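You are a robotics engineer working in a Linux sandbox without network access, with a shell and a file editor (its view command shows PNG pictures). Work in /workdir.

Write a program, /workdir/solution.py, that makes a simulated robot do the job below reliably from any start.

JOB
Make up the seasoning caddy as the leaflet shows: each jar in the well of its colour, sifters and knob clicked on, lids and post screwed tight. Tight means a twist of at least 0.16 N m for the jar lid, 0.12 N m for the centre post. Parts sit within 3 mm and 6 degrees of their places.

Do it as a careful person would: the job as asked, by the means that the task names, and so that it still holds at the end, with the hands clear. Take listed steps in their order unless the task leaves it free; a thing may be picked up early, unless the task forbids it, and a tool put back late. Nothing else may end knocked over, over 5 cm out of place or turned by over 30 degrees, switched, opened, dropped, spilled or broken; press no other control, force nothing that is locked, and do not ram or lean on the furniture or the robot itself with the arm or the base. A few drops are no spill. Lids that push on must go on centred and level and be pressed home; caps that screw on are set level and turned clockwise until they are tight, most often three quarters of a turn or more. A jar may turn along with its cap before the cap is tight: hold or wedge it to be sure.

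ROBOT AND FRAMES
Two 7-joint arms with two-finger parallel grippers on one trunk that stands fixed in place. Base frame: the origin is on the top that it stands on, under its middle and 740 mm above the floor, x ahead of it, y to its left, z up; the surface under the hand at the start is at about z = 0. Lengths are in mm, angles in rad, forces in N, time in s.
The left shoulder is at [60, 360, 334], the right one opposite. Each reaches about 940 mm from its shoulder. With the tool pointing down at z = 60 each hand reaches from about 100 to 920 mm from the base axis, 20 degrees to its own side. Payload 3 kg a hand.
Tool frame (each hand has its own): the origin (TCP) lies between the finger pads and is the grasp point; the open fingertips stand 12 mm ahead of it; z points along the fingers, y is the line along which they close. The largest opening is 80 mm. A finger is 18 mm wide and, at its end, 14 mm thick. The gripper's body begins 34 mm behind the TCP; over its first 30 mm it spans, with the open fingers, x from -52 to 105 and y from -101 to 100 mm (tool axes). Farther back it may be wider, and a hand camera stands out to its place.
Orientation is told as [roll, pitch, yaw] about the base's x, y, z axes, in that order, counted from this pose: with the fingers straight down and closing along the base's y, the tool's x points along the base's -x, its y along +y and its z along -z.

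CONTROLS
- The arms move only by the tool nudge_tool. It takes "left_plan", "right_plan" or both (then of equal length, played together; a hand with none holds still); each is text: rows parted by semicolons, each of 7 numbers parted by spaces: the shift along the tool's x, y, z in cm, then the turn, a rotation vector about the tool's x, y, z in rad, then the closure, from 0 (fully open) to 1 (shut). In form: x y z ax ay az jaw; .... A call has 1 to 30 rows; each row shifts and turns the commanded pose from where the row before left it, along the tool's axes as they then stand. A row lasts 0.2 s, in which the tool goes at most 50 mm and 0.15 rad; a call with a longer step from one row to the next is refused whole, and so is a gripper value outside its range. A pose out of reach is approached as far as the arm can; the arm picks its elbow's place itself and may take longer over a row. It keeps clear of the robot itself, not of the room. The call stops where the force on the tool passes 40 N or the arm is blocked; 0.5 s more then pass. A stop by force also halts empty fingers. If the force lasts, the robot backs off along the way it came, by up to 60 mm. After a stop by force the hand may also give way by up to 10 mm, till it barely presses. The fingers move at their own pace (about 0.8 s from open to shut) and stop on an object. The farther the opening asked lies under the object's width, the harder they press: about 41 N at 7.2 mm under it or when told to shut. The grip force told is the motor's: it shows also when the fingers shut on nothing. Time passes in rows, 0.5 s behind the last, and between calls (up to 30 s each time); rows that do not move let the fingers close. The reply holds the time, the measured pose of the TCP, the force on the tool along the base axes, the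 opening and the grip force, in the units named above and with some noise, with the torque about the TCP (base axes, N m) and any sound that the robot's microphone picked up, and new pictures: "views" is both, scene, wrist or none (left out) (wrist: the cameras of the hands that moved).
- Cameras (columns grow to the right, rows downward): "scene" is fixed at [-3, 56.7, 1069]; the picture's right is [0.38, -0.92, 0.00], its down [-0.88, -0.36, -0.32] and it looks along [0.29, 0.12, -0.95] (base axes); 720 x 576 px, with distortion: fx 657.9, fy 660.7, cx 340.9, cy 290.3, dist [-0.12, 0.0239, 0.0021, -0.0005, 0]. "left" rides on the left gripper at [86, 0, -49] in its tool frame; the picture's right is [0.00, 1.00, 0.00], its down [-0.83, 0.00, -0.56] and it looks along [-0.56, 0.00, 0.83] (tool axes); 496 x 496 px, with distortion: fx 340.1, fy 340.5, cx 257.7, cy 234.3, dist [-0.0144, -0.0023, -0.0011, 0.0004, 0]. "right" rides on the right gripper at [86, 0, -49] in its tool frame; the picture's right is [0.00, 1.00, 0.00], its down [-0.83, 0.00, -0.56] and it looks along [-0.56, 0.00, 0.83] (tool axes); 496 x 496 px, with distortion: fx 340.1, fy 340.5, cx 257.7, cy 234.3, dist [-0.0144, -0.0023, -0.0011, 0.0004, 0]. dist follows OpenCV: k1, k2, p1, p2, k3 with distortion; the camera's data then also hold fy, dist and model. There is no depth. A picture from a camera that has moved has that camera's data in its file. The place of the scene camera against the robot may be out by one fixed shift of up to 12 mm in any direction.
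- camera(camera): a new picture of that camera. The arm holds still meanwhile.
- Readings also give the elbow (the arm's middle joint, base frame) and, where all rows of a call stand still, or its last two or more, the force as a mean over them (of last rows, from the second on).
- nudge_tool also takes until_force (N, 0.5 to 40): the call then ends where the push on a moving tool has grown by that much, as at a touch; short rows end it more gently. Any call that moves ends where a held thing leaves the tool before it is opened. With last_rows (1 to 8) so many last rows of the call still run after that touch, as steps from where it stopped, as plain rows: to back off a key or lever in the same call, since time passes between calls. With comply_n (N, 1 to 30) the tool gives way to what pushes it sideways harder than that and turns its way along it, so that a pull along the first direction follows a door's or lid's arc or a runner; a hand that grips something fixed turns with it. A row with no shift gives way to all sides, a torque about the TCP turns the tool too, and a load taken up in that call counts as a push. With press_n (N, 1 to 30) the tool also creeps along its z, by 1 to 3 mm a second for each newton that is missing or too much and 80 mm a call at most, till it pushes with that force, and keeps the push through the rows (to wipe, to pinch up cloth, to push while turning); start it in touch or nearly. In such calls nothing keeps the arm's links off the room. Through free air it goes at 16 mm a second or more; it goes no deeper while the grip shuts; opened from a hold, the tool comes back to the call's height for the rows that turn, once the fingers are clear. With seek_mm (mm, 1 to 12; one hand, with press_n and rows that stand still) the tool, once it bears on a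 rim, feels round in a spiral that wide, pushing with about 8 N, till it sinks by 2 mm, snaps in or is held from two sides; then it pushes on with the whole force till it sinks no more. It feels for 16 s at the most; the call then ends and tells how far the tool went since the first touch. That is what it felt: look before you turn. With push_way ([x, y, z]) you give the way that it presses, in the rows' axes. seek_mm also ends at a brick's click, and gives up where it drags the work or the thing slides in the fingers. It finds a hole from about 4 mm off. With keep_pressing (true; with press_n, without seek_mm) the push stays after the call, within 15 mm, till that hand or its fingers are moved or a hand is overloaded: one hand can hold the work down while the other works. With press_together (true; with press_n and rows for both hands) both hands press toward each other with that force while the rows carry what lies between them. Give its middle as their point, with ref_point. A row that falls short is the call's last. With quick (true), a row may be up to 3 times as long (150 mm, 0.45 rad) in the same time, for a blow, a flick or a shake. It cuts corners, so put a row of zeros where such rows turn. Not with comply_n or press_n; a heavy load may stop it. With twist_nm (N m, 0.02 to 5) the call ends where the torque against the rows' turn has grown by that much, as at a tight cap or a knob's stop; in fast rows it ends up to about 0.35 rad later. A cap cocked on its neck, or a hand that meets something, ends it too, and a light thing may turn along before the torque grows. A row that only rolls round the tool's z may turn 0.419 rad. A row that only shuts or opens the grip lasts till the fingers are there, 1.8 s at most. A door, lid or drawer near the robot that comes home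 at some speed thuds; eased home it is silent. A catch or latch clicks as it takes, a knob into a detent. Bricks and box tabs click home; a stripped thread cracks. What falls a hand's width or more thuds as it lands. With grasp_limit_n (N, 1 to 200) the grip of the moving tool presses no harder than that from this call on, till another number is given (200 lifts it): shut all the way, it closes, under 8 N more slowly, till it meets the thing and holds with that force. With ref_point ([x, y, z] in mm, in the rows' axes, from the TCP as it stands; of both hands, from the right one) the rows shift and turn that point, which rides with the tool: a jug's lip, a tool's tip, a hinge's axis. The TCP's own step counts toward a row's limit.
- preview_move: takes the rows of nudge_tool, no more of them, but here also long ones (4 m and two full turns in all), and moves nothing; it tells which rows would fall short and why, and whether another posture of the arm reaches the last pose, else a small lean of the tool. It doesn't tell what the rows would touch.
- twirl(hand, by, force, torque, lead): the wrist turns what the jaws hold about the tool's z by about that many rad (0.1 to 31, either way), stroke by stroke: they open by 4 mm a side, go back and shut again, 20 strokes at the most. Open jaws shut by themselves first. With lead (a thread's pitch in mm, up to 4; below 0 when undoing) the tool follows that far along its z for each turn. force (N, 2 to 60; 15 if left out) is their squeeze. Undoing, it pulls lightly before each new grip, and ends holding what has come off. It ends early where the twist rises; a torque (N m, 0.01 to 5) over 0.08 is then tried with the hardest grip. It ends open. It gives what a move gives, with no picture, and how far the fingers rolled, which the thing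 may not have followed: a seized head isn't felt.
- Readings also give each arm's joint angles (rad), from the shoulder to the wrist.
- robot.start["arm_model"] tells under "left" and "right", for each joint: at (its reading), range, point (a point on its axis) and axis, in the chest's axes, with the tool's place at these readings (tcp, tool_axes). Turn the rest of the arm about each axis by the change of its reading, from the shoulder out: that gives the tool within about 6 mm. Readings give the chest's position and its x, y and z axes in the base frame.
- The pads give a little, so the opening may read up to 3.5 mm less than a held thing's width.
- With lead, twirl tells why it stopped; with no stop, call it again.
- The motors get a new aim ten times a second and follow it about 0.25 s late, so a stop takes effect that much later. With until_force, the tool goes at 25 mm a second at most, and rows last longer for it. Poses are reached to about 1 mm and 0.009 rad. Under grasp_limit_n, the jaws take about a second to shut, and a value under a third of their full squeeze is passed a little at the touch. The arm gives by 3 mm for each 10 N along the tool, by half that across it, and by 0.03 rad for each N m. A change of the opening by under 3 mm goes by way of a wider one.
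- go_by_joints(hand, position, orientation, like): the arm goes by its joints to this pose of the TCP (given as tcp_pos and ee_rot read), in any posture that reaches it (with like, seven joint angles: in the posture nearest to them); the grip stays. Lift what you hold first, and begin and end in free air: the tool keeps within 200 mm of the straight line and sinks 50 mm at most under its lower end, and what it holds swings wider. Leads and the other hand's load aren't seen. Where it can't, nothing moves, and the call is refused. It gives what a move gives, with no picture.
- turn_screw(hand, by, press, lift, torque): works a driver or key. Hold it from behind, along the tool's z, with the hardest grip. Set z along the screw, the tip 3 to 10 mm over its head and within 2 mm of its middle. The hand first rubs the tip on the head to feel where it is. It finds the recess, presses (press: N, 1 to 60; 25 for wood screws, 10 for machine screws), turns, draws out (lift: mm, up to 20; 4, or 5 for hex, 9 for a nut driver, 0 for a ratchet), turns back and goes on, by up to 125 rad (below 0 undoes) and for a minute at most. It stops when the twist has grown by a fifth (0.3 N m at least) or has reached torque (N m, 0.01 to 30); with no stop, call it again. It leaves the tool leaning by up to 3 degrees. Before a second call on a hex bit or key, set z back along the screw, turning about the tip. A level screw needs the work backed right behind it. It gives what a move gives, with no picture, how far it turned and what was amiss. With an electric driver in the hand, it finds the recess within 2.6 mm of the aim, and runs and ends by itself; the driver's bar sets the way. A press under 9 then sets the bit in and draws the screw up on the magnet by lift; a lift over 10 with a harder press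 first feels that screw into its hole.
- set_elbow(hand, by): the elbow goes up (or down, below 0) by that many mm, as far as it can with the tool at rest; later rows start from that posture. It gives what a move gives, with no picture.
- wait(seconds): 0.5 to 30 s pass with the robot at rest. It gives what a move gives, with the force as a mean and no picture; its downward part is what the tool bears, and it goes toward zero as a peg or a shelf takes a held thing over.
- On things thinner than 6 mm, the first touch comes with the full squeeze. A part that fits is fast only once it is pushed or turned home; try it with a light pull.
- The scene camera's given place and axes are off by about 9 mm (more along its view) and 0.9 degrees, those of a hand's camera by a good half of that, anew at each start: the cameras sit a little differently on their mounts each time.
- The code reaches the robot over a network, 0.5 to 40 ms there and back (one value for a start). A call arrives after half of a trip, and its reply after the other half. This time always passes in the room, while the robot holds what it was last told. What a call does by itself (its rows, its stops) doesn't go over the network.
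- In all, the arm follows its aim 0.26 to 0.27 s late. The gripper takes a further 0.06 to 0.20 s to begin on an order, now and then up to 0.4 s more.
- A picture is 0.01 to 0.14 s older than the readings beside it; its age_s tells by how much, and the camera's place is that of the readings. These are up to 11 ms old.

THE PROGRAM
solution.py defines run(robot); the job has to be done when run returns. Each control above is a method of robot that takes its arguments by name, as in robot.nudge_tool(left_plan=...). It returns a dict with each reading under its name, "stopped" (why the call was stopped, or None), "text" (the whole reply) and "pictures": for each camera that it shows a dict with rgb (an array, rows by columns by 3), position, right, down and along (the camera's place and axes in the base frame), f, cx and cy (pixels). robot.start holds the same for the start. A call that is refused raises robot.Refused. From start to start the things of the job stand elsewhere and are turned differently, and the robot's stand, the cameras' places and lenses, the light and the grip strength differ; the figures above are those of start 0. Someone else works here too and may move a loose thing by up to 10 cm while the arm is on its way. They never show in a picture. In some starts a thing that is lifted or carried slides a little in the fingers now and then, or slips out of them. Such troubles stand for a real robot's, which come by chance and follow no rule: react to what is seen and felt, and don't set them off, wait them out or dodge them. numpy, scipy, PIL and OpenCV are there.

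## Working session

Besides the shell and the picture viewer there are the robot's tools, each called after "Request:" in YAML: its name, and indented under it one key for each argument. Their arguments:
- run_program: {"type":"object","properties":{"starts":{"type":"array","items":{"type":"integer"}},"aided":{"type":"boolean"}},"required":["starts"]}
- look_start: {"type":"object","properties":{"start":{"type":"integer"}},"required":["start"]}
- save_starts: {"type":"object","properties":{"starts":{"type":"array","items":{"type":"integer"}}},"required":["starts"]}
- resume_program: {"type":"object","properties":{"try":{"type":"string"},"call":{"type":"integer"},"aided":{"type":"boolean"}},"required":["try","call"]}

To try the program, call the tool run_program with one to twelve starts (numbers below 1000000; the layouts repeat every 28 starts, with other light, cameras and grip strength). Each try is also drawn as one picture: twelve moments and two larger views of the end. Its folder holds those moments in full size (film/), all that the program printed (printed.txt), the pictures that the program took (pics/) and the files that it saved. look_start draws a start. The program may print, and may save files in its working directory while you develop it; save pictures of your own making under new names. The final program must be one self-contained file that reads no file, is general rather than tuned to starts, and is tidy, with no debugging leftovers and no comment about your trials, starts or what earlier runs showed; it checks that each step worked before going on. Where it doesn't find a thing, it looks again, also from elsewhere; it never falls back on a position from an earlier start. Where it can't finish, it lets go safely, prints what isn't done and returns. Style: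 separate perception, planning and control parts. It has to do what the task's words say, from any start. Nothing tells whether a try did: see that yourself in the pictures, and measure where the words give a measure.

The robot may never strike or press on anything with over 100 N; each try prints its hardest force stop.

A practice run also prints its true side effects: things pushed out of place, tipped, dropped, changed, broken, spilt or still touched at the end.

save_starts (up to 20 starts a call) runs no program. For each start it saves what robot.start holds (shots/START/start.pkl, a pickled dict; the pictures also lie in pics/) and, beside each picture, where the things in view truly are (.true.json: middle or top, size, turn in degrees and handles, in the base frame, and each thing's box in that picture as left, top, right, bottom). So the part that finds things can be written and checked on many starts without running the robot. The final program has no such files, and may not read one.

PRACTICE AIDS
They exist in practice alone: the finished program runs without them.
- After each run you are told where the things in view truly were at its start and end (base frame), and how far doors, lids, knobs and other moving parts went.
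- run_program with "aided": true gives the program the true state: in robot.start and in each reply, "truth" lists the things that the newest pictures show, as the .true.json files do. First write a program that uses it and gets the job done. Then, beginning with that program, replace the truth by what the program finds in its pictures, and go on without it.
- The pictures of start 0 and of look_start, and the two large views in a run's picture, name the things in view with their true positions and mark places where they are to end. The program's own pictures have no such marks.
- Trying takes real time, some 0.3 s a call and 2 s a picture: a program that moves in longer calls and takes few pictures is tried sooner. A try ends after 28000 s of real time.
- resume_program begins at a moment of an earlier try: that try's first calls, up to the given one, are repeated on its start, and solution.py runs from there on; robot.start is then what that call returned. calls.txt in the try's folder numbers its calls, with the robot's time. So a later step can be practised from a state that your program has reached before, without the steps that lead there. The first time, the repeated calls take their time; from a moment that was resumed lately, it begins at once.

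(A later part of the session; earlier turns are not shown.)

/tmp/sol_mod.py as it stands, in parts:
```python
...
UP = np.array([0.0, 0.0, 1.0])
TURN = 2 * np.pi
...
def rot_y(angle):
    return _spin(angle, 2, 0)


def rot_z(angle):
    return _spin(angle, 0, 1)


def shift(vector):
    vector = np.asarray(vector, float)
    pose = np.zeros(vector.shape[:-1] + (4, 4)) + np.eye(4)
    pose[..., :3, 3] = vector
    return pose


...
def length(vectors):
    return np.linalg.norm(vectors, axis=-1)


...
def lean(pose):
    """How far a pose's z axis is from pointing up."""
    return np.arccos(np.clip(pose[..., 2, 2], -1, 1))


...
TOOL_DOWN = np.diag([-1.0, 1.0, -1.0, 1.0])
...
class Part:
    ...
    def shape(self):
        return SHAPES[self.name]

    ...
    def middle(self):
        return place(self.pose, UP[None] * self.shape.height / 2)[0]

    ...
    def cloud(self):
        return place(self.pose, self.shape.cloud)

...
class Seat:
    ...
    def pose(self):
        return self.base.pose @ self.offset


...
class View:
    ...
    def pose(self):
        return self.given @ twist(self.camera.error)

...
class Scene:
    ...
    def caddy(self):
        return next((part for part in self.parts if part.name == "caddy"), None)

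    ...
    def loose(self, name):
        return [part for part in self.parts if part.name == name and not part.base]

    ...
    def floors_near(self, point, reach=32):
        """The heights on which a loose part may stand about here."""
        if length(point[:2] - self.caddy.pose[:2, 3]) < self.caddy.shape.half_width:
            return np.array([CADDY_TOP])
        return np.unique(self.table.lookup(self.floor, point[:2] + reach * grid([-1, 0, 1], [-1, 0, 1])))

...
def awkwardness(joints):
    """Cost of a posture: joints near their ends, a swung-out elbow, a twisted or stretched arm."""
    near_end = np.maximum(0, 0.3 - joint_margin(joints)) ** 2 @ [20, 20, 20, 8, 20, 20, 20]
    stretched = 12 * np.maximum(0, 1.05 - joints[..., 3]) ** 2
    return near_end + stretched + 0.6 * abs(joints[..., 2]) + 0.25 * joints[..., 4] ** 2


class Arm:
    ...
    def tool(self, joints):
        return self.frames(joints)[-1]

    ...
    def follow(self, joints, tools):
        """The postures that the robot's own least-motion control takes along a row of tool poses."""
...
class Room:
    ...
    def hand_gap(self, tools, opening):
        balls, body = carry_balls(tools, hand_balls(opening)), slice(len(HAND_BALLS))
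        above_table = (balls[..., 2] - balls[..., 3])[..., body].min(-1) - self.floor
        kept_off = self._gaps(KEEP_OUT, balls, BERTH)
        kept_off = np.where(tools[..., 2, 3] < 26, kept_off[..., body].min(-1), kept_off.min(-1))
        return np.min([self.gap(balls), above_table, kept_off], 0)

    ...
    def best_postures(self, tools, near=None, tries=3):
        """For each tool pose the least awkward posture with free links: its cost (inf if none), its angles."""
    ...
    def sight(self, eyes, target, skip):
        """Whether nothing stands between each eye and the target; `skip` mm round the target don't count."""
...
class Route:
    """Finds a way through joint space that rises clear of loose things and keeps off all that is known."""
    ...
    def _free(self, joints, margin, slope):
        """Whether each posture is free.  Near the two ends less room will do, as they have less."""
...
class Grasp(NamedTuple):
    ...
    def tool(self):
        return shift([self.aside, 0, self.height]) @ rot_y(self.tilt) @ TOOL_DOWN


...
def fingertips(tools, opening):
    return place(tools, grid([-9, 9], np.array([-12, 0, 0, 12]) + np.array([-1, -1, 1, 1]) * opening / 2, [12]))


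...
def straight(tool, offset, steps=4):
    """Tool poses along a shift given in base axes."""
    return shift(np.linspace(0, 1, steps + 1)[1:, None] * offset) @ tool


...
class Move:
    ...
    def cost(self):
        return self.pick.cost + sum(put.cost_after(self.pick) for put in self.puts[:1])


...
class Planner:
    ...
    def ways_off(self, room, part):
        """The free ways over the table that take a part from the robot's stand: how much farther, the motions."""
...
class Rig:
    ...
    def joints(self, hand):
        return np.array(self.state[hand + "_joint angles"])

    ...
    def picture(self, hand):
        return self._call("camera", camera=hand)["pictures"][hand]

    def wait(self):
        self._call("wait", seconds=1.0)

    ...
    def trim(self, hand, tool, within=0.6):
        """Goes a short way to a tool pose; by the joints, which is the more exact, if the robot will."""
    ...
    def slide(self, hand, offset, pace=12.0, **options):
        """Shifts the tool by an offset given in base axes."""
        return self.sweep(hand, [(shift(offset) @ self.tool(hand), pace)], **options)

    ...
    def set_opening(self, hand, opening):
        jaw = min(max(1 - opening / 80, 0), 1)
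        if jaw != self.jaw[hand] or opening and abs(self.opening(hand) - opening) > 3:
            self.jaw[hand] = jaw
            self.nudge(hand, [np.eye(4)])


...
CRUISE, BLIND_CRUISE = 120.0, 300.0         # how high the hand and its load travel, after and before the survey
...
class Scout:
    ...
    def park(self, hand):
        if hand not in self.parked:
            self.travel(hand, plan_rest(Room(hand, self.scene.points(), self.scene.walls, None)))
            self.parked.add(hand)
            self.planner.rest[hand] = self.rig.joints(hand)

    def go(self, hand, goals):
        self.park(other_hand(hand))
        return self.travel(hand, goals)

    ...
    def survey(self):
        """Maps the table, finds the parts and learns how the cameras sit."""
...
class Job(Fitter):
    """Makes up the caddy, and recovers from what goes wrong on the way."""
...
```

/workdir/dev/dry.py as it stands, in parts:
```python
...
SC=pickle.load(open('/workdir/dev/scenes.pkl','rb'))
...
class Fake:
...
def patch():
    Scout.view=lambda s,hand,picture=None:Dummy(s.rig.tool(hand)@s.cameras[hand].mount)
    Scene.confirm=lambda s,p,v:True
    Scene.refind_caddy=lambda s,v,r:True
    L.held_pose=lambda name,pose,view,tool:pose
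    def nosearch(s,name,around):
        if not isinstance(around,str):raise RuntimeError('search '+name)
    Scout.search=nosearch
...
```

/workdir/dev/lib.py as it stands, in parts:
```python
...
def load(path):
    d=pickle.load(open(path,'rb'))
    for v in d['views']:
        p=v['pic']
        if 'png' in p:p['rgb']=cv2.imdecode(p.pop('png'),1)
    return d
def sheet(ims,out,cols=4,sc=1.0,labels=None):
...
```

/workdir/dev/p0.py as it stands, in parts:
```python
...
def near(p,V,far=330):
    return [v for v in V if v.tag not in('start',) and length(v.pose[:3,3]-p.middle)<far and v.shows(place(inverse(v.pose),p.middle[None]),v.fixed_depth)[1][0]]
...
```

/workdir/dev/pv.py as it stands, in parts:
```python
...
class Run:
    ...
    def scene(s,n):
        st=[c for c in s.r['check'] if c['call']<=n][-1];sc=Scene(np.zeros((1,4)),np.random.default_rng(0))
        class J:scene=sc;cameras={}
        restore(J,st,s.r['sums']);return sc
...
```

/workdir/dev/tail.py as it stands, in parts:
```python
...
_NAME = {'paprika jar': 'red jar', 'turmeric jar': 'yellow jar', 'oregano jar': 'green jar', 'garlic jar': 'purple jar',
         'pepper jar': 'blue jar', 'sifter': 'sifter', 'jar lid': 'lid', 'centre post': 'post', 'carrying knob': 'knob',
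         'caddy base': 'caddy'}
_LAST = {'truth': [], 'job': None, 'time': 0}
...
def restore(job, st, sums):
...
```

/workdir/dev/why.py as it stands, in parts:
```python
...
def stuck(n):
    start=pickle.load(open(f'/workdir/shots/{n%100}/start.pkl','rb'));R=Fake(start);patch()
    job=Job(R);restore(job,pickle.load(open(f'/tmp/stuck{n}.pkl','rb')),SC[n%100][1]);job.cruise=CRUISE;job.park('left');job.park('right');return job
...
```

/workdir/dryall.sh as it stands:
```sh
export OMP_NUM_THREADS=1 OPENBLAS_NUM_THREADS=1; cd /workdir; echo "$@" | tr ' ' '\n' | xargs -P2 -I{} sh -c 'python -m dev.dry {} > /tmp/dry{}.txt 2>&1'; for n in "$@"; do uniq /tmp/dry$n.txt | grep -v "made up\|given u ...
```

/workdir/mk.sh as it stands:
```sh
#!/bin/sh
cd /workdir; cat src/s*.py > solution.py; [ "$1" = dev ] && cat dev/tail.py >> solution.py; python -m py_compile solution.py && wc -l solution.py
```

```bash
cd /workdir; export OMP_NUM_THREADS=1 OPENBLAS_NUM_THREADS=1; cat dev/dry.py; time sh dryall.sh 6 26 24 4
```

```text
# offline dry run of planner + job on dataset scenes, with an ideal fake robot
import dev.lib as L
from dev.rec import *
SC=pickle.load(open('/workdir/dev/scenes.pkl','rb'))
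import traceback
class Fake:
    class Refused(Exception):pass
    def __init__(s,start):
        s.q={h:np.array(start[h+'_joint angles']) for h in HANDS};s.op={h:80. for h in HANDS};s.t=0;s.turned=0;s.calls=0;s.job=None
        s.start={**start,**s.reply()}
    def reply(s,**k):
        r={'stopped':None,'time':s.t}
        for h in HANDS:
            T=ARMS[h].tool(s.q[h]);r[h+'_tcp_pos']=T[:3,3];r[h+'_ee_rot']=angles_of(T);r[h+'_joint angles']=s.q[h];r[h+'_opening']=s.op[h];r[h+'_torque']=[0,0,0]
        s.calls+=1
        return {**r,**k}
    def go_by_joints(s,hand,position,orientation,like):
        p=ARMS[hand].follow(np.array(like),[pose_from_reading(position,orientation)]*2)
        if len(p)<2:raise s.Refused('ik')
        s.t+=1+abs(p[-1]-s.q[hand]).max()*1.5;s.q[hand]=p[-1];return s.reply()
    def wait(s,seconds):return s.reply()
    def nudge_tool(s,left_plan=None,right_plan=None,**k):
        h='left' if left_plan else 'right';rows=np.array([r.split() for r in (left_plan or right_plan).split(';')],float)
        assert len(rows)<=30
        for r in rows:
            assert length(r[:3])<=5 and length(r[3:6])<=(0.419 if length(r[3:5])<1e-3 and length(r[:3])<1e-2 else 0.15),r
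            T=ARMS[h].tool(s.q[h])@twist(r[:6]*[10,10,10,1,1,1]);p=ARMS[h].follow(s.q[h],[T]*2)
            if len(p)<2:print('   !! nudge out of reach',h,T[:3,3]);return s.reply()
            s.q[h]=p[-1];s.t+=.2
            s.op[h]=80*(1-r[6]) if r[6]<1 else WIDTH[s.kind]
            if 'twist_nm' in k:
                s.turned+=length(r[3:6])
                if s.turned>(7.7 if s.kind=='lid' else 19):s.turned=0;return s.reply(stopped='torque')
        s.t+=.5
        return s.reply(heard='snap' if 'until_force' in k else None)
class Dummy:
    fixed_depth=None
    def __init__(s,T):s.pose=T
    def depth_with(s,b):return None
def patch():
    Scout.view=lambda s,hand,picture=None:Dummy(s.rig.tool(hand)@s.cameras[hand].mount)
    Scene.confirm=lambda s,p,v:True
    Scene.refind_caddy=lambda s,v,r:True
    L.held_pose=lambda name,pose,view,tool:pose
    def nosearch(s,name,around):
        if not isinstance(around,str):raise RuntimeError('search '+name)
    Scout.search=nosearch
def dry(n,verbose=True,edit=None):
    start=pickle.load(open(f'/workdir/shots/{n}/start.pkl','rb'));R=Fake(start);patch()
    job=Job(R);restore(job,*SC[n]);job.cruise=CRUISE
    for p in job.scene.parts:p.sights=[]
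    if edit:edit(job)
    job.park('left');job.park('right');out=[]
    co,mc=job.carry_out,job.move_caddy
    def carry(m):
        R.kind=m.part.kind;t=time.process_time()
        tl=lambda h:'' if not h else f"{np.degrees(np.arccos(min(1,-h.tool[2,2]))):.0f}"
        (out.append if verbose or m.cost>9 or not m.seat else len)(f"{m.part.name.replace(' jar','')}{'*'*(len(m.pick.exit)-1)}:{m.pick.hand[0]}{tl(m.pick)}>{tl(m.puts and m.puts[0])}{'' if m.seat else '(table)' if m.puts else '(hand)'}[{m.cost:.0f}]")
        co(m)
    def caddy(j,h,mo):
        R.kind='jar';e=untwist(inverse(job.scene.caddy.pose)@mo[-1]@job.scene.caddy.pose);out.append(f"CADDY {h.hand[0]} {length(e[:3]):.0f}mm {np.degrees(e[5]):.0f}deg");mc(j,h,mo)
    sh=job.shove
    def shove(p,h):
        R.kind=p.kind;out.append(f"SHOVE {p.name} {h.hand[0]}{np.degrees(np.arccos(min(1,-h.tool[2,2]))):.0f} {h.exit[0].round()}");spot=sh(p,h);p.pose=shift(h.exit[0]*.88)@p.pose;job.scene.parts.append(p);return 'shoved'
    job.carry_out,job.move_caddy,job.shove=carry,caddy,shove
    t=time.process_time()
    try:
        for kind in STEPS:job.fit_all(kind)
    except Exception as e:
        traceback.print_exc(limit=-3) if not isinstance(e,Trouble) else print(e)
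    job.withdraw();print('==',n,' '.join(out),f'| sim {R.t:.0f} calls {R.calls} cpu {time.process_time()-t:.0f}');job.report()
    return job
if __name__=='__main__':
    L.PATIENCE=2
    for n in map(int,sys.argv[1:]):dry(n,False)
Traceback (most recent call last):
  File "/tmp/sol_mod.py", line 2536, in carry_out
    self.pick(move.part, move.pick)
    ~~~~~~~~~^^^^^^^^^^^^^^^^^^^^^^
  File "/tmp/sol_mod.py", line 2302, in pick
    self.take_up(hold.hand, part, pose)
    ~~~~~~~~~~~~^^^^^^^^^^^^^^^^^^^^^^^
  File "/tmp/sol_mod.py", line 2297, in take_up
    self.load = Load(hand, part, pose, held_pose(part.name, pose, self.view(hand), tool, False), tool[:3, 3])
                                       ~~~~~~~~~^^^^^^^^^^^^^^^^^^^^^^^^^^^^^^^^^^^^^^^^^^^^^^^
TypeError: patch.<locals>.<lambda>() takes 4 positional arguments but 5 were given
== 6  | sim 17 calls 10 cpu 4
Not fitted: 1 x red jar, 1 x yellow jar, 1 x green jar, 1 x purple jar, 1 x blue jar, 1 x post, 1 x knob, 5 x lid, 5 x sifter
Traceback (most recent call last):
  File "/tmp/sol_mod.py", line 2536, in carry_out
    self.pick(move.part, move.pick)
    ~~~~~~~~~^^^^^^^^^^^^^^^^^^^^^^
  File "/tmp/sol_mod.py", line 2302, in pick
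    self.take_up(hold.hand, part, pose)
    ~~~~~~~~~~~~^^^^^^^^^^^^^^^^^^^^^^^
  File "/tmp/sol_mod.py", line 2297, in take_up
    self.load = Load(hand, part, pose, held_pose(part.name, pose, self.view(hand), tool, False), tool[:3, 3])
                                       ~~~~~~~~~^^^^^^^^^^^^^^^^^^^^^^^^^^^^^^^^^^^^^^^^^^^^^^^
TypeError: patch.<locals>.<lambda>() takes 4 positional arguments but 5 were given
== 26  | sim 16 calls 9 cpu 5
Not fitted: 1 x red jar, 1 x yellow jar, 1 x green jar, 1 x purple jar, 1 x blue jar, 1 x post, 1 x knob, 5 x lid, 5 x sifter
Traceback (most recent call last):
  File "/tmp/sol_mod.py", line 2536, in carry_out
    self.pick(move.part, move.pick)
    ~~~~~~~~~^^^^^^^^^^^^^^^^^^^^^^
  File "/tmp/sol_mod.py", line 2302, in pick
    self.take_up(hold.hand, part, pose)
    ~~~~~~~~~~~~^^^^^^^^^^^^^^^^^^^^^^^
  File "/tmp/sol_mod.py", line 2297, in take_up
    self.load = Load(hand, part, pose, held_pose(part.name, pose, self.view(hand), tool, False), tool[:3, 3])
                                       ~~~~~~~~~^^^^^^^^^^^^^^^^^^^^^^^^^^^^^^^^^^^^^^^^^^^^^^^
TypeError: patch.<locals>.<lambda>() takes 4 positional arguments but 5 were given
== 24  | sim 22 calls 12 cpu 4
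Not fitted: 1 x red jar, 1 x yellow jar, 1 x green jar, 1 x purple jar, 1 x blue jar, 1 x post, 1 x knob, 5 x lid, 5 x sifter
Traceback (most recent call last):
  File "/tmp/sol_mod.py", line 2536, in carry_out
    self.pick(move.part, move.pick)
    ~~~~~~~~~^^^^^^^^^^^^^^^^^^^^^^
  File "/tmp/sol_mod.py", line 2302, in pick
    self.take_up(hold.hand, part, pose)
    ~~~~~~~~~~~~^^^^^^^^^^^^^^^^^^^^^^^
  File "/tmp/sol_mod.py", line 2297, in take_up
    self.load = Load(hand, part, pose, held_pose(part.name, pose, self.view(hand), tool, False), tool[:3, 3])
                                       ~~~~~~~~~^^^^^^^^^^^^^^^^^^^^^^^^^^^^^^^^^^^^^^^^^^^^^^^
TypeError: patch.<locals>.<lambda>() takes 4 positional arguments but 5 were given
== 4  | sim 21 calls 11 cpu 1
Not fitted: 1 x red jar, 1 x yellow jar, 1 x green jar, 1 x purple jar, 1 x blue jar, 1 x post, 1 x knob, 5 x lid, 5 x sifter
real	0m11.203s
user	0m21.012s
sys	0m1.168s
```

```bash
cd /workdir; export OMP_NUM_THREADS=1 OPENBLAS_NUM_THREADS=1; sed -i 's/L.held_pose=lambda name,pose,view,tool:pose/L.held_pose=lambda name,pose,*a:pose/' dev/dry.py; cat > dev/c5.py <<'E'
from dev.dry import *
n=6
start=pickle.load(open(f'/workdir/shots/{n}/start.pkl','rb'));R=Fake(start);patch()
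job=Job(R);restore(job,*SC[n]);job.cruise=CRUISE;job.park('left');job.park('right')
room=job.planner.room('left');q=job.rig.joints('left')
r=Route(room,q,q+.1,60,job.scene.parts[3].shape.balls,120,[q+1],job.rng)
e=np.zeros((0,7));print(r._free(e,10,.2),room.best_postures(np.zeros((0,4,4))),room.hand_gap(np.zeros((0,4,4,4)),40).shape,room.sight(np.zeros((0,3)),np.zeros(3),3))
print(awkwardness(e))
E
python -m dev.c5; time sh dryall.sh 6 26 24 4 2 5 7 10 12 14 15 16 17 19 20 21 23 25
```

```text
[] (array([], dtype=float64), array([], shape=(0, 7), dtype=float64)) (0, 4) []
[]
Still running in the background as job /tmp/bash_jobs.1000/3bb34764f5d7 (pid 7656).
```

```bash
cd /workdir; cat /tmp/bash_jobs.1000/3bb34764f5d7/stdout /tmp/bash_jobs.1000/3bb34764f5d7/stderr | cut -c1-400; ./mk.sh dev; cat dev/cfg.py
```

```text
[] (array([], dtype=float64), array([], shape=(0, 7), dtype=float64)) (0, 4) []
[]
== 6 purple:l26>26(table)[14] green:r34>34(table)[6] blue:r0>0(table)[5] blue:l33>57(table)[9] sifter:r23>23(table)[4] sifter:l11>11(table)[4] sifter:l23>23(table)[5] sifter:r11>0(table)[4] lid:l46>46(table)[8] lid*:r52>52(table)[12] lid*:r43>43(table)[18] | sim 980 calls 477 cpu 126
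== 26 red:l21>69(table)[9] sifter:l23>23(table)[5] sifter:l26>26(table)[14] lid:r4>11(table)[4] lid:l11>11(table)[3] lid:l23>23(table)[4] | sim 898 calls 422 cpu 131
== 24 yellow:l27>34(table)[6] SHOVE red jar l43 [-63. 152.   0.] red:l44>46(table)[7] sifter:l7>11(table)[3] lid:l23>23(table)[4] lid:l23>23(table)[5] | sim 868 calls 425 cpu 102
Setback: there is no way for the left arm
== 4 CADDY l 51mm 143deg sifter:l46>46(table)[9] CADDY l 0mm 143deg sifter:r11>11(table)[7] sifter:l6>11(table)[4] CADDY l 0mm -143deg lid:r23>23(table)[6] lid:l11>11(table)[3] CADDY l 0mm -29deg lid*:l52>52(table)[13] lid*:l52>52(table)[13] | sim 987 calls 492 cpu 145
== 2 green:l46>46(table)[7] sifter:l11>11(table)[6] sifter:l11>11(table)[4] lid:l26>26(table)[14] | sim 825 calls 395 cpu 79
== 5 green:l33>57(table)[8] CADDY l 49mm 63deg CADDY r 18mm -97deg sifter:l10>11(table)[4] CADDY r 0mm 86deg lid:r23>23(table)[6] | sim 863 calls 413 cpu 92
== 7 sifter:r9>9(table)[6] sifter:r0>0(table)[4] CADDY l 56mm 103deg sifter:l11>11(table)[3] sifter*:l52>52(table)[20] lid:r8>11(table)[3] CADDY l 8mm -74deg lid:l11>11(table)[3] lid:r11>11(table)[4] | sim 949 calls 453 cpu 116
== 10 green:l44>46(table)[7] CADDY l 96mm 74deg SHOVE red jar l17 [  0. 165.   0.] red:l0>0(table)[5] red:l44>46(table)[6] CADDY l 8mm 69deg lid:r11>11(table)[4] sifter*:l52>52(table)[14] CADDY r 0mm 74deg | sim 988 calls 473 cpu 106
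== 12 yellow:l57>57(table)[8] green:l57>57(table)[9] sifter:l11>11(table)[4] sifter:l23>23(table)[6] lid:l11>11(table)[5] | sim 926 calls 463 cpu 106
== 14 CADDY l 18mm 74deg red:l44>46(table)[8] CADDY r 0mm 143deg sifter:r23>23(table)[6] sifter*:r26>26(table)[11] CADDY l 0mm -138deg lid:r11>11(table)[3] | sim 909 calls 457 cpu 93
== 15 yellow:l44>46(table)[7] CADDY l 48mm -74deg CADDY l 18mm -57deg sifter:l6>11(table)[5] CADDY l 0mm -74deg lid:r23>23(table)[7] lid:l11>11(table)[3] | sim 847 calls 398 cpu 74
Setback: no lid can be brought to its place
== 16 CADDY l 32mm 63deg CADDY l 16mm 57deg CADDY r 0mm 74deg | sim 622 calls 305 cpu 118
Not fitted: 1 x post, 1 x knob, 1 x lid
== 17 blue:l11>11[11] yellow:l18>23(table)[6] green:l60>60(table)[12] sifter:l11>11(table)[4] lid:l23>23(table)[4] | sim 832 calls 393 cpu 101
== 19 yellow:l46>46(table)[10] green*:l30>60(table)[12] purple:l34>34(table)[6] blue:l52>52(table)[17] sifter:l26>26(table)[8] sifter:l17>17(table)[9] lid:r23>23(table)[4] lid:l11>11(table)[4] lid:l7>11(table)[3] post:r23>23[13] | sim 983 calls 460 cpu 136
== 20 sifter:r11>11(table)[4] sifter:r11>11(table)[3] sifter:r23>23(table)[5] sifter:l11>11(table)[4] lid:r11>11(table)[3] lid:r13>0(table)[3] lid:r46>46(table)[6] knob:r23>23[14] | sim 856 calls 409 cpu 102
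== 21 red:l46>46(table)[7] sifter:l15>0(table)[4] sifter:l34>34(table)[7] CADDY l 33mm 109deg sifter:l16>0(table)[3] sifter:r0>0(table)[4] lid:r23>23(table)[7] CADDY l 0mm -92deg lid:l11>11(table)[3] lid:r11>11(table)[4] knob:l4>11(table)[3] | sim 982 calls 461 cpu 122
== 23 blue:l23>23(table)[5] sifter:l34>34(table)[6] sifter:l6>0(table)[4] lid:l23>23(table)[5] lid:l23>23(table)[6] knob:l3>11(table)[3] | sim 869 calls 417 cpu 78
== 25 red:l23>23(table)[4] blue:l11>11(table)[3] CADDY l 16mm -52deg CADDY r 24mm -52deg lid:l23>23(table)[7] lid:l6>11(table)[3] knob:l23>23[12] | sim 887 calls 432 cpu 99

real	17m4.784s
user	32m5.031s
sys	0m28.414s
2742 solution.py
```

```bash
cd /workdir; export OMP_NUM_THREADS=1 OPENBLAS_NUM_THREADS=1; time python -m dev.why 16 2>&1 | cut -c1-260
```

```text
Setback: no lid can be brought to its place
the lid step was given up
== 16 CADDY l 32mm 63deg CADDY l 16mm 57deg CADDY r 0mm 74deg | sim 622 calls 305 cpu 80
Not fitted: 1 x post, 1 x knob, 1 x lid
lid wide [99. 10. 10.] lean 0.0 axis [-0.  0.  1.] radii [352, 372]
   left n 264 down 264 gap 0 maxgap(ik) -2.9 ik 178 0 free 49 0 holds []
   right n 264 down 264 gap 0 maxgap(ik) -2.9 ik 182 0 free 56 0 holds []
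lid low [99. 10. 10.] lean 0.0 axis [-0.  0.  1.] radii [352, 372]
   left n 1224 down 1224 gap 0 maxgap(ik) -1.2 ik 833 0 free 201 0 holds []
   right n 1224 down 1224 gap 0 maxgap(ik) -1.2 ik 860 0 free 232 0 holds []
SEAT lid fitting [319. 257.  99.] lean 0.0 axis [0. 0. 1.] radii [279, 670]
   left n 24 down 24 gap 24 maxgap(ik) 36.6 ik 24 24 free 22 22 holds [np.float64(0.0), np.float64(0.0)]
   right n 24 down 24 gap 24 maxgap(ik) 36.6 ik 24 24 free 23 23 holds [np.float64(0.0), np.float64(0.0)]
real	1m35.402s
user	1m32.670s
sys	0m2.667s
```

```bash
cd /workdir; export OMP_NUM_THREADS=1 OPENBLAS_NUM_THREADS=1; cat > dev/c6.py <<'E'
from dev.why import *
job=stuck(16);S=job.scene
im=top(S,sc=1.6);h,w=im.shape[:2];y0=S.caddy.pose[1,3]
c=int((y0+950-10)*1.6);r=int((800-99)*1.6)
a=im[r-400:r+200,c-400:c+400][...,::-1]
b=cv2.imread('/workdir/shots/16/pics/000_scene.png')[...,::-1]
sheet([np.ascontiguousarray(a),cv2.resize(np.ascontiguousarray(b),(800,600))],'/tmp/a.jpg',2,1.0)
p=S.loose('lid')[0];pl=job.planner
print(p.middle,S.floors_near(p.middle,110),[(q.name,q.middle.round()) for q in S.parts if length(q.middle-p.middle)<200])
print(S.clutter[length(S.clutter-p.middle)<150])
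room=pl.room('left',[p],cramped=p)
print([(round(g),m[-1,:2,3].round()) for g,m in pl.ways_off(room,p)])
E
python -m dev.c6; ls shots/16 shots/16/pics
```

```text
[99.17 10.11 10.3 ] [0. 8.] [('lid', array([99., 10., 10.]))]
[]
[(68, array([75.,  0.])), (64, array([69., 29.])), (79, array([74., 74.])), (94, array([ 63., 152.])), (59, array([  0., 165.])), (54, array([-57., 139.])), (79, array([  -0., -165.])), (107, array([  63., -152.])), (72, array([ 74., -74.])), (63, array([ 69., -29.]))]
shots/16:
pics
start.pkl

shots/16/pics:
000_left.json
000_left.png
000_left.true.json
000_right.json
000_right.png
000_right.true.json
000_scene.json
000_scene.png
000_scene.true.json
```

View /tmp/a.jpg

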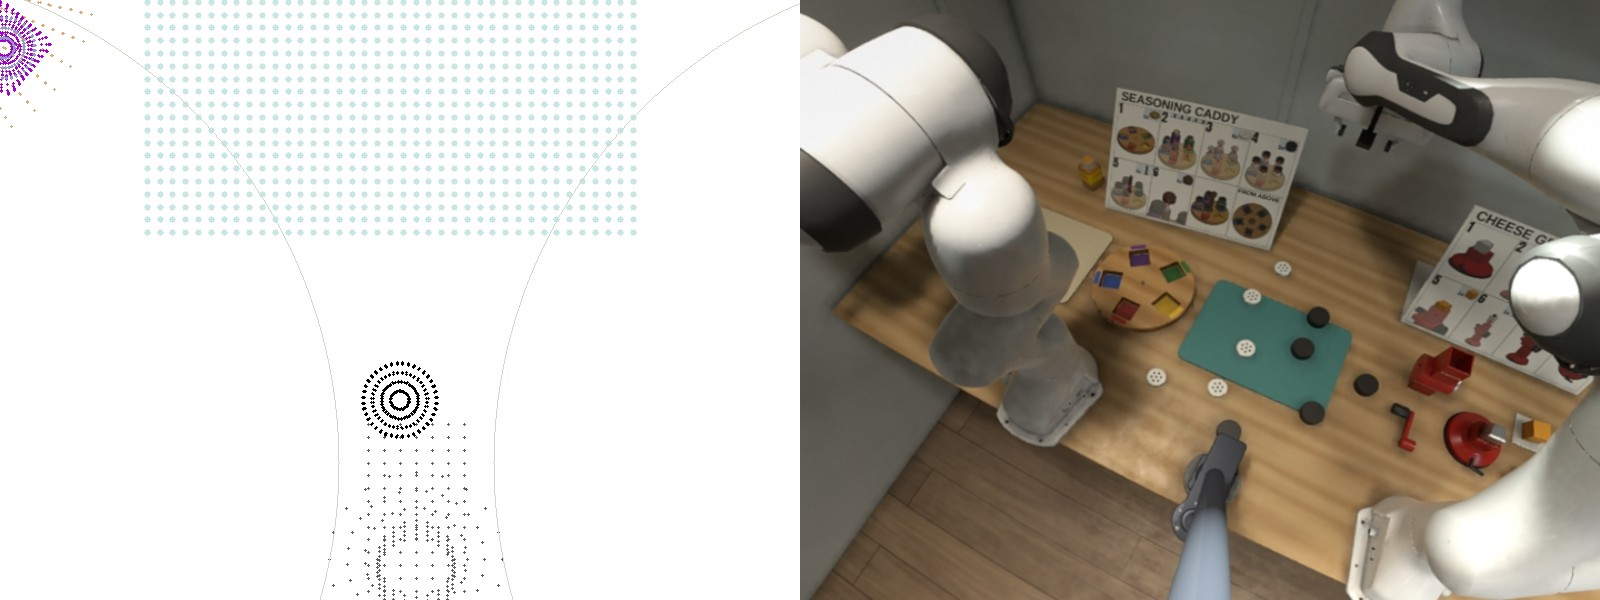

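```bash
cd /workdir; cat dev/tail.py | cut -c1-220; cat dev/hooks.py | cut -c1-200; cat lg.sh; cat dev/rec.py | cut -c1-200; cat dev/re.py | cut -c1-200; sed -n 1,40p runs/024_start27/printed.txt; grep -n "lying\|tilt" -c runs/024_start27/log.txt
```

```text
# ---------------------------------------------------------------- development only
import pickle, time, traceback, os, sys
np.set_printoptions(precision=1, suppress=True, linewidth=200)
CFG = {}
exec(open('/workdir/dev/cfg.py').read(), CFG)
_LOG, _REC, _CHECK, _TRUTH, _N = open('log.txt', 'w'), [], [], {}, [0]
_NAME = {'paprika jar': 'red jar', 'turmeric jar': 'yellow jar', 'oregano jar': 'green jar', 'garlic jar': 'purple jar',
         'pepper jar': 'blue jar', 'sifter': 'sifter', 'jar lid': 'lid', 'centre post': 'post', 'carrying knob': 'knob',
         'caddy base': 'caddy'}
_LAST = {'truth': [], 'job': None, 'time': 0}
def log(*a):
    print(*a, file=_LOG, flush=True)
def vs_truth(name, pose):
    mid = place(pose, UP[None] * SHAPES[name].height / 2)[0]
    c = [t for t in _LAST['truth'] if _NAME.get(t['name']) == name]
    if not c:
        return ''
    t = min(c, key=lambda t: length(mid - t['centre']))
    return f"err {mid - t['centre']} tilt {np.degrees(lean(pose)):.0f}:{t['tilt']}"
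_call0 = Rig._call
def _call(self, control, **k):
    t = time.process_time() - _LAST.get('cpu', 0)
    try:
        r = _call0(self, control, **k)
    except Trouble as e:
        _N[0] += 1
        log(f'  #{_N[0]} {control} {e}'[:300], np.round(k.get('like', 0), 2).tolist())
        _REC.append((control, k, None))
        raise
    _N[0] += 1
    _LAST['cpu'] = time.process_time()
    if 'truth' in r:
        _LAST['truth'] = r['truth']
    _REC.append((control, k, {**r, 'pictures': {h: {a: b for a, b in p.items() if a != 'rgb'} for h, p in (r.get('pictures') or {}).items()}}))
    h = k.get('hand') or k.get('camera') or ('left' if 'left_plan' in k else 'right')
    if control == 'camera':
        log(f'  #{_N[0]} camera {h} cpu {t:.1f}')
    else:
        s = self.state
        opt = {a: b for a, b in k.items() if a not in ('left_plan', 'right_plan', 'hand', 'position', 'orientation', 'like')}
        rows = k.get(h + '_plan', '').count(';') + 1 if control == 'nudge_tool' else ''
        extra = [l.replace('the force on the tool ', 'force ').replace(' by as much as was asked', '')[:90] for l in r['text'].split('\n') if not l.startswith(('time', 'left_', 'right_', 'chest', 'pictures', 'truth', 'he
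        log(f"  #{_N[0]} {s['time']} {control[:5]}{rows} {h[0]} {opt or ''} p={s[h + '_tcp_pos']} e={np.round(s[h + '_ee_rot'], 2).tolist()} F={s[h + '_contact_force']} T={s[h + '_torque']} op={s[h + '_opening']} cpu {t:
    return r
Rig._call = _call
def _wrap(cls, name, before=None, after=None):
    f = getattr(cls, name) if cls else globals()[name]
    def g(*a, **k):
        if before:
            m = before(*a, **k)
            if m: log(m)
        r = f(*a, **k)
        if after:
            m = after(r, *a, **k)
            if m: log(m)
        return r
    setattr(cls, name, g) if cls else globals().__setitem__(name, g)
_grades = []
_wrap(None, 'grade', after=lambda r, *a, **k: _grades.append(round(float(r), 2)))
def _state(job):
    s = job.scene
    return dict(call=_N[0], parts=[(p.name, p.pose, s.parts.index(p.base) if p.base else None) for p in s.parts], leaflets=np.float32(s.leaflets),
                clutter=np.float32(s.clutter), walls=s.walls, near_walls=s.near_walls, cams={h: (c.mount, c.error, c.cast) for h, c in job.cameras.items()},
                parked=set(job.parked), rest=dict(job.planner.rest), jaw=dict(job.rig.jaw), joints={h: job.rig.joints(h) for h in HANDS})
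def restore(job, st, sums):
    s = job.scene
    s.parts = [Part(n, p) for n, p, _ in st['parts']]
    for p, (_, _, b) in zip(s.parts, st['parts']):
        p.base = None if b is None else s.parts[b]
    s.leaflets, s.clutter, s.walls, s.near_walls = st['leaflets'], st['clutter'], st['walls'], st['near_walls']
    s.table.sums = sums
    s.floor = s.table.heights()
    for h, c in job.cameras.items():
        c.mount, c.error, c.cast = st['cams'][h]
    job.parked, job.planner.rest, job.cruise = set(st['parked']), dict(st['rest']), CRUISE
def _check(job, kind):
    _CHECK.append(_state(job))
    return f'ADVANCE {kind} at call {_N[0]}'
_wrap(Job, 'advance', before=_check)
exec(open('/workdir/dev/hooks.py').read())
_run0 = run
_init0 = Job.__init__
def _init(self, robot):
    _LAST['job'] = self
    _init0(self, robot)
Job.__init__ = _init
def run(robot):
    _LAST['truth'] = robot.start.get('truth', [])
    start0 = robot.start
    if CFG.get('resume'):
        folder, call = CFG['resume']
        old = pickle.load(open(f'/workdir/runs/{folder}/rec.pkl', 'rb'))
        st = [c for c in old['check'] if c['call'] == call][-1]
        _N[0] = call
        robot.start = {**robot.start, 'pictures': pickle.load(open('/workdir/shots/0/start.pkl', 'rb'))['pictures']}
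        def survey(job):
            restore(job, st, old['sums'])
            job.survey_views = []
        Job.survey = survey
    try:
        CFG['main'](globals(), robot) if CFG.get('main') else _run0(robot)
    except Exception:
        traceback.print_exc(limit=-4, file=sys.stdout)
        traceback.print_exc(file=_LOG)
    finally:
        job = _LAST['job']
        _CHECK.append(_state(job))
        pickle.dump(dict(rec=_REC, check=_CHECK, sums=np.float32(job.scene.table.sums),
                         start={**start0, 'pictures': {h: {a: b for a, b in p.items() if a != 'rgb'} for h, p in (start0.get('pictures') or {}).items()}}), open('rec.pkl', 'wb'))
        _LOG.close()
        print('t', job.rig.state['time'], 'calls', _N[0], 'cpu', round(time.process_time()))
_wrap(Scene, 'confirm', before=lambda s, p, v: _grades.clear() or _LAST.__setitem__('before', p.middle),
      after=lambda r, s, p, v: f"CONFIRM {p.name} {r} grades {_grades} moved {p.middle - _LAST['before']} at {p.middle} {vs_truth(p.name, p.pose)}")
_sup = []
_wrap(None, 'fit_edges', after=lambda r, *a, **k: _sup.append(round(float(max(r.values(), default=0)), 2)))
_wrap(None, 'held_pose', before=lambda *a: _sup.clear(), after=lambda r, name, pose, view, tool: f"HELD {name} support {_sup[:1]} best {max(_sup)} change {untwist(r @ inverse(pose)) * [1, 1, 1, 57, 57
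_wrap(Scene, 'find', after=lambda r, s, name, *a: f"FIND {name} {[p.middle.round().tolist() for p in r]}")
_wrap(Job, 'carry_out', before=lambda j, m: f"MOVE {m.part.name} {m.pick.hand} from {m.part.middle} to {'seat' if m.seat else 'table' if m.puts else 'hand'} {m.puts and m.puts[0].pose[:3, 3]} cost {m.
_wrap(Job, 'recover', before=lambda j, t: f"RECOVER {t}")
_wrap(Fitter, 'lower', after=lambda r, s, pose, *a: f"LOWERED to {s.load_offset(pose)}")
_wrap(Fitter, 'stroke', after=lambda r, s, hand, part, *a, **k: f"STROKE {part.name} {r} turned {part.turned:.2f}")
_wrap(Scout, 'survey', after=lambda r, j: print('lacking', {n: j.scene.lacking(n) for n in NEEDED if j.scene.lacking(n)}))
#!/bin/sh
# lg.sh run from to : log lines between two call numbers
awk -v a=$2 -v b=$3 '{ if ($1 ~ /^#/) n=substr($1,2)+0; if (n>=a && n<=b) print }' /workdir/runs/$1/log.txt | sed 's/ head pan, tilt: [^]]*]//; s/ stops so far: [0-9]*, the hardest at [0-9]* N//; s/cpu 0\.[0-9]//; s/, /,/g; s/-0\.0\([],]\)/0\1/g; s/\([[,]\)0\.0\([],]\)/\10\2/g' | cut -c1-${4:-200}
from dev.p0 import *
def rec(folder):return pickle.load(open(f'/workdir/runs/{folder}/rec.pkl','rb'))
def truth0(r):
    T=[]
    for rep in [r['start']]+[x[2] for x in r['rec'] if x[2]]:
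        for t in rep.get('truth',[]):
            if t['name'] in NAME and not any(u['name']==t['name'] and length(np.array(u['centre'])-t['centre'])<5 for u in T):T.append(t)
    return T
def restore(job,st,sums):
    s=job.scene
    s.parts=[Part(n,p) for n,p,_ in st['parts']]
    for p,(_,_,b) in zip(s.parts,st['parts']):p.base=None if b is None else s.parts[b]
    s.leaflets,s.clutter,s.walls,s.near_walls=st['leaflets'],st['clutter'],st['walls'],st['near_walls']
    s.table.sums=sums;s.floor=s.table.heights()
    for h,c in job.cameras.items():c.mount,c.error,c.cast=st['cams'][h]
if __name__=='__main__':
  for f in sys.argv[1:]:
    r=rec(f.split('/')[-1]);T=truth0(r);out=[]
    for n,pose,_ in r['check'][0]['parts']:
        p=Part(n,pose);c=[t for t in T if NAME[t['name']]==n]
        if not c:out.append(n+' untold');continue
        t=min(c,key=lambda t:length(p.middle-t['centre']));e=p.middle-t['centre']
        if length(e)>2.5 or abs(np.degrees(lean(pose))-t['tilt'])>3:out.append(f"{n} {e.round(0)} {np.degrees(lean(pose)):.0f}:{t['tilt']}")
    print(f,' | '.join(out))
# restore a real run's state at an advance into the dry harness
from dev.dry import *
def at(folder,call):
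    r=rec(folder);st=[c for c in r['check'] if c['call']<=call][-1]
    start=pickle.load(open('/workdir/shots/0/start.pkl','rb'));R=Fake(start)
    R.q={h:np.array(st['joints'][h]) for h in HANDS};R.op={h:60. for h in HANDS};R.start={**start,**R.reply()}
    patch()
    job=Job(R);restore(job,st,r['sums']);job.cruise=CRUISE;job.parked=set(st['parked']);job.planner.rest=dict(st['rest'])
    co=job.carry_out
    def carry(m):R.kind=m.part.kind;print('MOVE',m.part.name,m.pick.hand,round(m.cost,1),len(m.puts));co(m)
    job.carry_out=carry
    return job
lacking {}
Setback: the blue jar has shifted in the fingers
Setback: the purple jar is not where it was
Setback: the purple jar is not where it was
Setback: the purple jar is not where it was
Setback: the purple jar is not where it was
Setback: the purple jar is not where it was
Setback: the purple jar is not where it was
Setback: the left arm did not arrive: stopped (left hand): the held thing left the tool; the commanded pose is now the measured one
Setback: no post can be brought to its place
Setback: no post can be brought to its place
Setback: no post can be brought to its place
Setback: no post can be brought to its place
Setback: no post can be brought to its place
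Setback: no post can be brought to its place
Setback: no post can be brought to its place
Setback: no post can be brought to its place
Setback: no post can be brought to its place
Setback: no post can be brought to its place
Setback: no post can be brought to its place
Setback: no post can be brought to its place
Setback: no post can be brought to its place
Setback: no post can be brought to its place
Setback: no post can be brought to its place
Stopped: the post step was given up
Not fitted: 1 x post, 1 x knob
t 1315.4 calls 614 cpu 300
86
```

```bash
cd /workdir; export OMP_NUM_THREADS=1 OPENBLAS_NUM_THREADS=1; grep -n "ADVANCE" runs/024_start27/log.txt | head -2; grep -c "refused" runs/024_start27/log.txt; grep "refused" runs/024_start27/log.txt | cut -c1-60 | head -5; cat > dev/c6.py <<'E'
from dev.re import *
from dev.why import top
job=at('024_start27',70)
for p in job.scene.parts:print(p.name,p.middle.round(),np.degrees(lean(p.pose)).round(),p.pose[:3,2].round(2))
print(job.scene.walls)
top(job.scene,'/tmp/a.png',0.7)
E
python -m dev.c6; sed -i 's/before=lambda \*a: _sup.clear(), after=lambda r, name, pose, view, tool:/before=lambda *a: _sup.clear(), after=lambda r, name, pose, view, tool, *a:/' dev/hooks.py; grep -c "tool, \*a" dev/hooks.py
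```

```text
82:ADVANCE jar at call 72
108:ADVANCE jar at call 91
1
  #139 go_by_joints go_by_joints was refused: it found no wa
1Traceback (most recent call last):
  File "<frozen runpy>", line 203, in _run_module_as_main
  File "<frozen runpy>", line 88, in _run_code
  File "/workdir/dev/c6.py", line 3, in <module>
    job=at('024_start27',70)
  File "/workdir/dev/re.py", line 4, in at
    r=rec(folder);st=[c for c in r['check'] if c['call']<=call][-1]
                     ~~~~~~~~~~~~~~~~~~~~~~~~~~~~~~~~~~~~~~~~~~^^^^
IndexError: list index out of range
```

```bash
cd /workdir; export OMP_NUM_THREADS=1 OPENBLAS_NUM_THREADS=1; sed -i 's/,70)/,72)/' dev/c6.py; python -m dev.c6
```

```text
caddy [338. 204.  20.] 0.0 [0. 0. 1.]
red jar [259. 528.  56.] 0.0 [-0. -0.  1.]
yellow jar [255. 390.  56.] 0.0 [-0.  0.  1.]
green jar [462. 488.  22.] 90.0 [ 0.61 -0.79 -0.  ]
purple jar [144. 631.  22.] 90.0 [-0.92 -0.39 -0.  ]
blue jar [259. 748.  48.] 0.0 [ 0. -0.  1.]
post [326. 751.  13.] 93.0 [ 0.33  0.94 -0.05]
knob [362. 596.  22.] 0.0 [0. 0. 1.]
lid [ 276. -206.   18.] 0.0 [-0. -0.  1.]
lid [546. -49.  10.] 0.0 [ 0. -0.  1.]
lid [119. 161.  10.] 0.0 [0. 0. 1.]
lid [ 323. -285.   10.] 0.0 [ 0. -0.  1.]
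lid [ 201. -297.   10.] 0.0 [-0.  0.  1.]
sifter [334.  12.  12.] 0.0 [0. 0. 1.]
sifter [220. -42.  12.] 0.0 [0. 0. 1.]
sifter [ 372. -192.   12.] 0.0 [-0. -0.  1.]
sifter [ 205. -138.   12.] 0.0 [0. 0. 1.]
sifter [140.  20.   4.] 0.0 [-0. -0.  1.]
[  780.   840. -1300.]
```

```bash
cd /workdir; cat > dev/cfg.py <<'E'
resume=('024_start27',72)
def main(g, robot):
    globals().update(g)
    job=Job(robot);job.survey();S,rig,pl=job.scene,job.rig,job.planner
    def find(name,xy):return min((p for p in S.parts if p.name==name),key=lambda p:length(p.middle[:2]-xy))
    def truth(hand,p):
        rig.picture(hand);c=[t for t in _LAST['truth'] if _NAME.get(t['name'])==p.name]
        t=min(c,key=lambda t:length(p.middle-t['centre']));return np.array(t['centre']),t['tilt'],t.get('turn')
    for name,xy,hand,tilt,way,force in (('lid',(546,-49),'right',0.6,(0,60,0),5),('sifter',(334,12),'right',0.6,(-50,0,0),5),('sifter',(372,-192),'right',0.0,(0,50,0),5),
          ('green jar',(462,488),'left',0.6,(40,32,0),8),('purple jar',(144,631),'left',0.6,(46,20,0),8),('post',(326,751),'left',0.6,(-25,9,0),4)):
      try:
        p=find(name,xy);cl=p.cloud();near=cl[length(cl[:,:2]-p.middle[:2])<24];top=np.r_[p.middle[:2],near[:,2].max()]
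        turns=rot_z(np.arange(16)*TURN/16)@rot_y(tilt)@TOOL_DOWN
        tips=fingertips(turns,0);low=tips[...,2]<tips[...,2].min(1,keepdims=True)+1
        tip=(tips*low[...,None]).sum(1)/low.sum(1)[:,None]
        tools=shift(top+UP*10-tip)@turns
        room=pl.room(hand,[p]);cost,q=room.best_postures(tools)
        cost[np.minimum(room.hand_gap(shift(-UP*10)@tools,0),room.hand_gap(shift(way)@tools,0))<4]=np.inf;i=cost.argmin()
        up=room.arm.follow(q[i],straight(tools[i],UP*50))[-1]
        rig.set_opening(hand,0);job.go(hand,[up]);t0=truth(hand,p)
        rig.trim(hand,tools[i]);rig.slide(hand,-UP*16,1.5,until_force=3);a=rig.tool(hand)
        rig.slide(hand,np.array(way,float),4,press_n=force,push_way=(-rig.tool(hand)[2,:3]).tolist());b=rig.tool(hand)
        rig.slide(hand,UP*50,6);rig.wait();t1=truth(hand,p)
        print(name,tilt,'axis',a[:3,2].round(2),'hand moved',(b-a)[:3,3],'part moved',t1[0]-t0[0],t0[1:],t1[1:])
      except Exception as e:print(name,repr(e))
E
./mk.sh dev
```

```text
2742 solution.py
```

Request:
resume_program:
  try: "024_start27"
  call: 72
  aided: true

```text
start 27: the program ran to its end; ended at 242 s after 67 calls; force stops 1, the hardest at 40 N; side effects: none; picture: runs/026_start27/film.png
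truly, at the start (base frame, mm): caddy base middle [338.0, 204.0, 20.0], turned -89.0 degrees; paprika jar middle [259.0, 528.0, 56.0], turned 137.0 degrees; turmeric jar middle [255.0, 390.0, 56.0], turned 179.0 degrees; oregano jar middle [463.0, 488.0, 22.0], turned -9.0 degrees; garlic jar middle [143.0, 630.0, 22.0], turned -67.0 degrees; pepper jar middle [259.0, 748.0, 48.0], turned -124.0 degrees; sifter middle [372.0, -192.0, 13.0], turned 160.0 degrees; jar lid middle [120.0, 161.0, 11.0], turned 160.0 degrees; sifter middle [140.0, 20.0, 5.0], turned -18.0 degrees; jar lid middle [323.0, -285.0, 11.0], turned -63.0 degrees; sifter middle [205.0, -138.0, 13.0], turned -24.0 degrees; jar lid middle [546.0, -48.0, 11.0], turned -77.0 degrees; sifter middle [220.0, -42.0, 13.0], turned -118.0 degrees; jar lid middle [276.0, -206.0, 19.0], turned -155.0 degrees; sifter middle [334.0, 12.0, 13.0], turned 39.0 degrees; jar lid middle [201.0, -297.0, 11.0], turned -91.0 degrees
truly, at the end (base frame, mm): caddy base middle [338.0, 204.0, 20.0], turned -89.0 degrees; turmeric jar middle [265.0, 396.0, 56.0], turned 173.0 degrees; oregano jar middle [501.0, 519.0, 22.0], turned -68.0 degrees; garlic jar middle [188.0, 651.0, 22.0], turned -67.0 degrees; pepper jar middle [259.0, 748.0, 48.0], turned -124.0 degrees; sifter middle [376.0, -166.0, 13.0], turned 159.0 degrees; jar lid middle [120.0, 161.0, 11.0], turned 160.0 degrees; sifter middle [140.0, 20.0, 5.0], turned -18.0 degrees; jar lid middle [323.0, -285.0, 11.0], turned -63.0 degrees; sifter middle [205.0, -138.0, 13.0], turned -24.0 degrees; jar lid middle [546.0, -2.0, 11.0], turned -77.0 degrees; sifter middle [220.0, -42.0, 13.0], turned -118.0 degrees; jar lid middle [276.0, -206.0, 19.0], turned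 -155.0 degrees; sifter middle [294.0, 13.0, 13.0], turned 39.0 degrees; jar lid middle [201.0, -297.0, 11.0], turned -91.0 degrees; centre post middle [326.0, 752.0, 14.0], turned 158.0 degrees
lid 0.6 axis [-0.6  0.  -0.8] hand moved [ 0.5 60.6 -0.1] part moved [ 0. 46.  0.] (0, None) (0, None)
sifter 0.6 axis [-0.2 -0.5 -0.8] hand moved [-49.1   0.9  -0.1] part moved [-40.   0.   0.] (0, None) (0, None)
sifter 0.0 axis [-0. -0. -1.] hand moved [-0.1 51.  -0.4] part moved [ 4. 26.  0.] (0, None) (0, None)
green jar 0.6 axis [ 0.2 -0.5 -0.8] hand moved [39.8 32.1 -0.1] part moved [38. 31.  0.] (90, None) (90, None)
purple jar 0.6 axis [-0.5 -0.2 -0.8] hand moved [45.  20.5 -0.2] part moved [45. 21.  0.] (90, None) (90, None)
post Bump('the left arm met something')
t 242.3 calls 139 cpu 6
```

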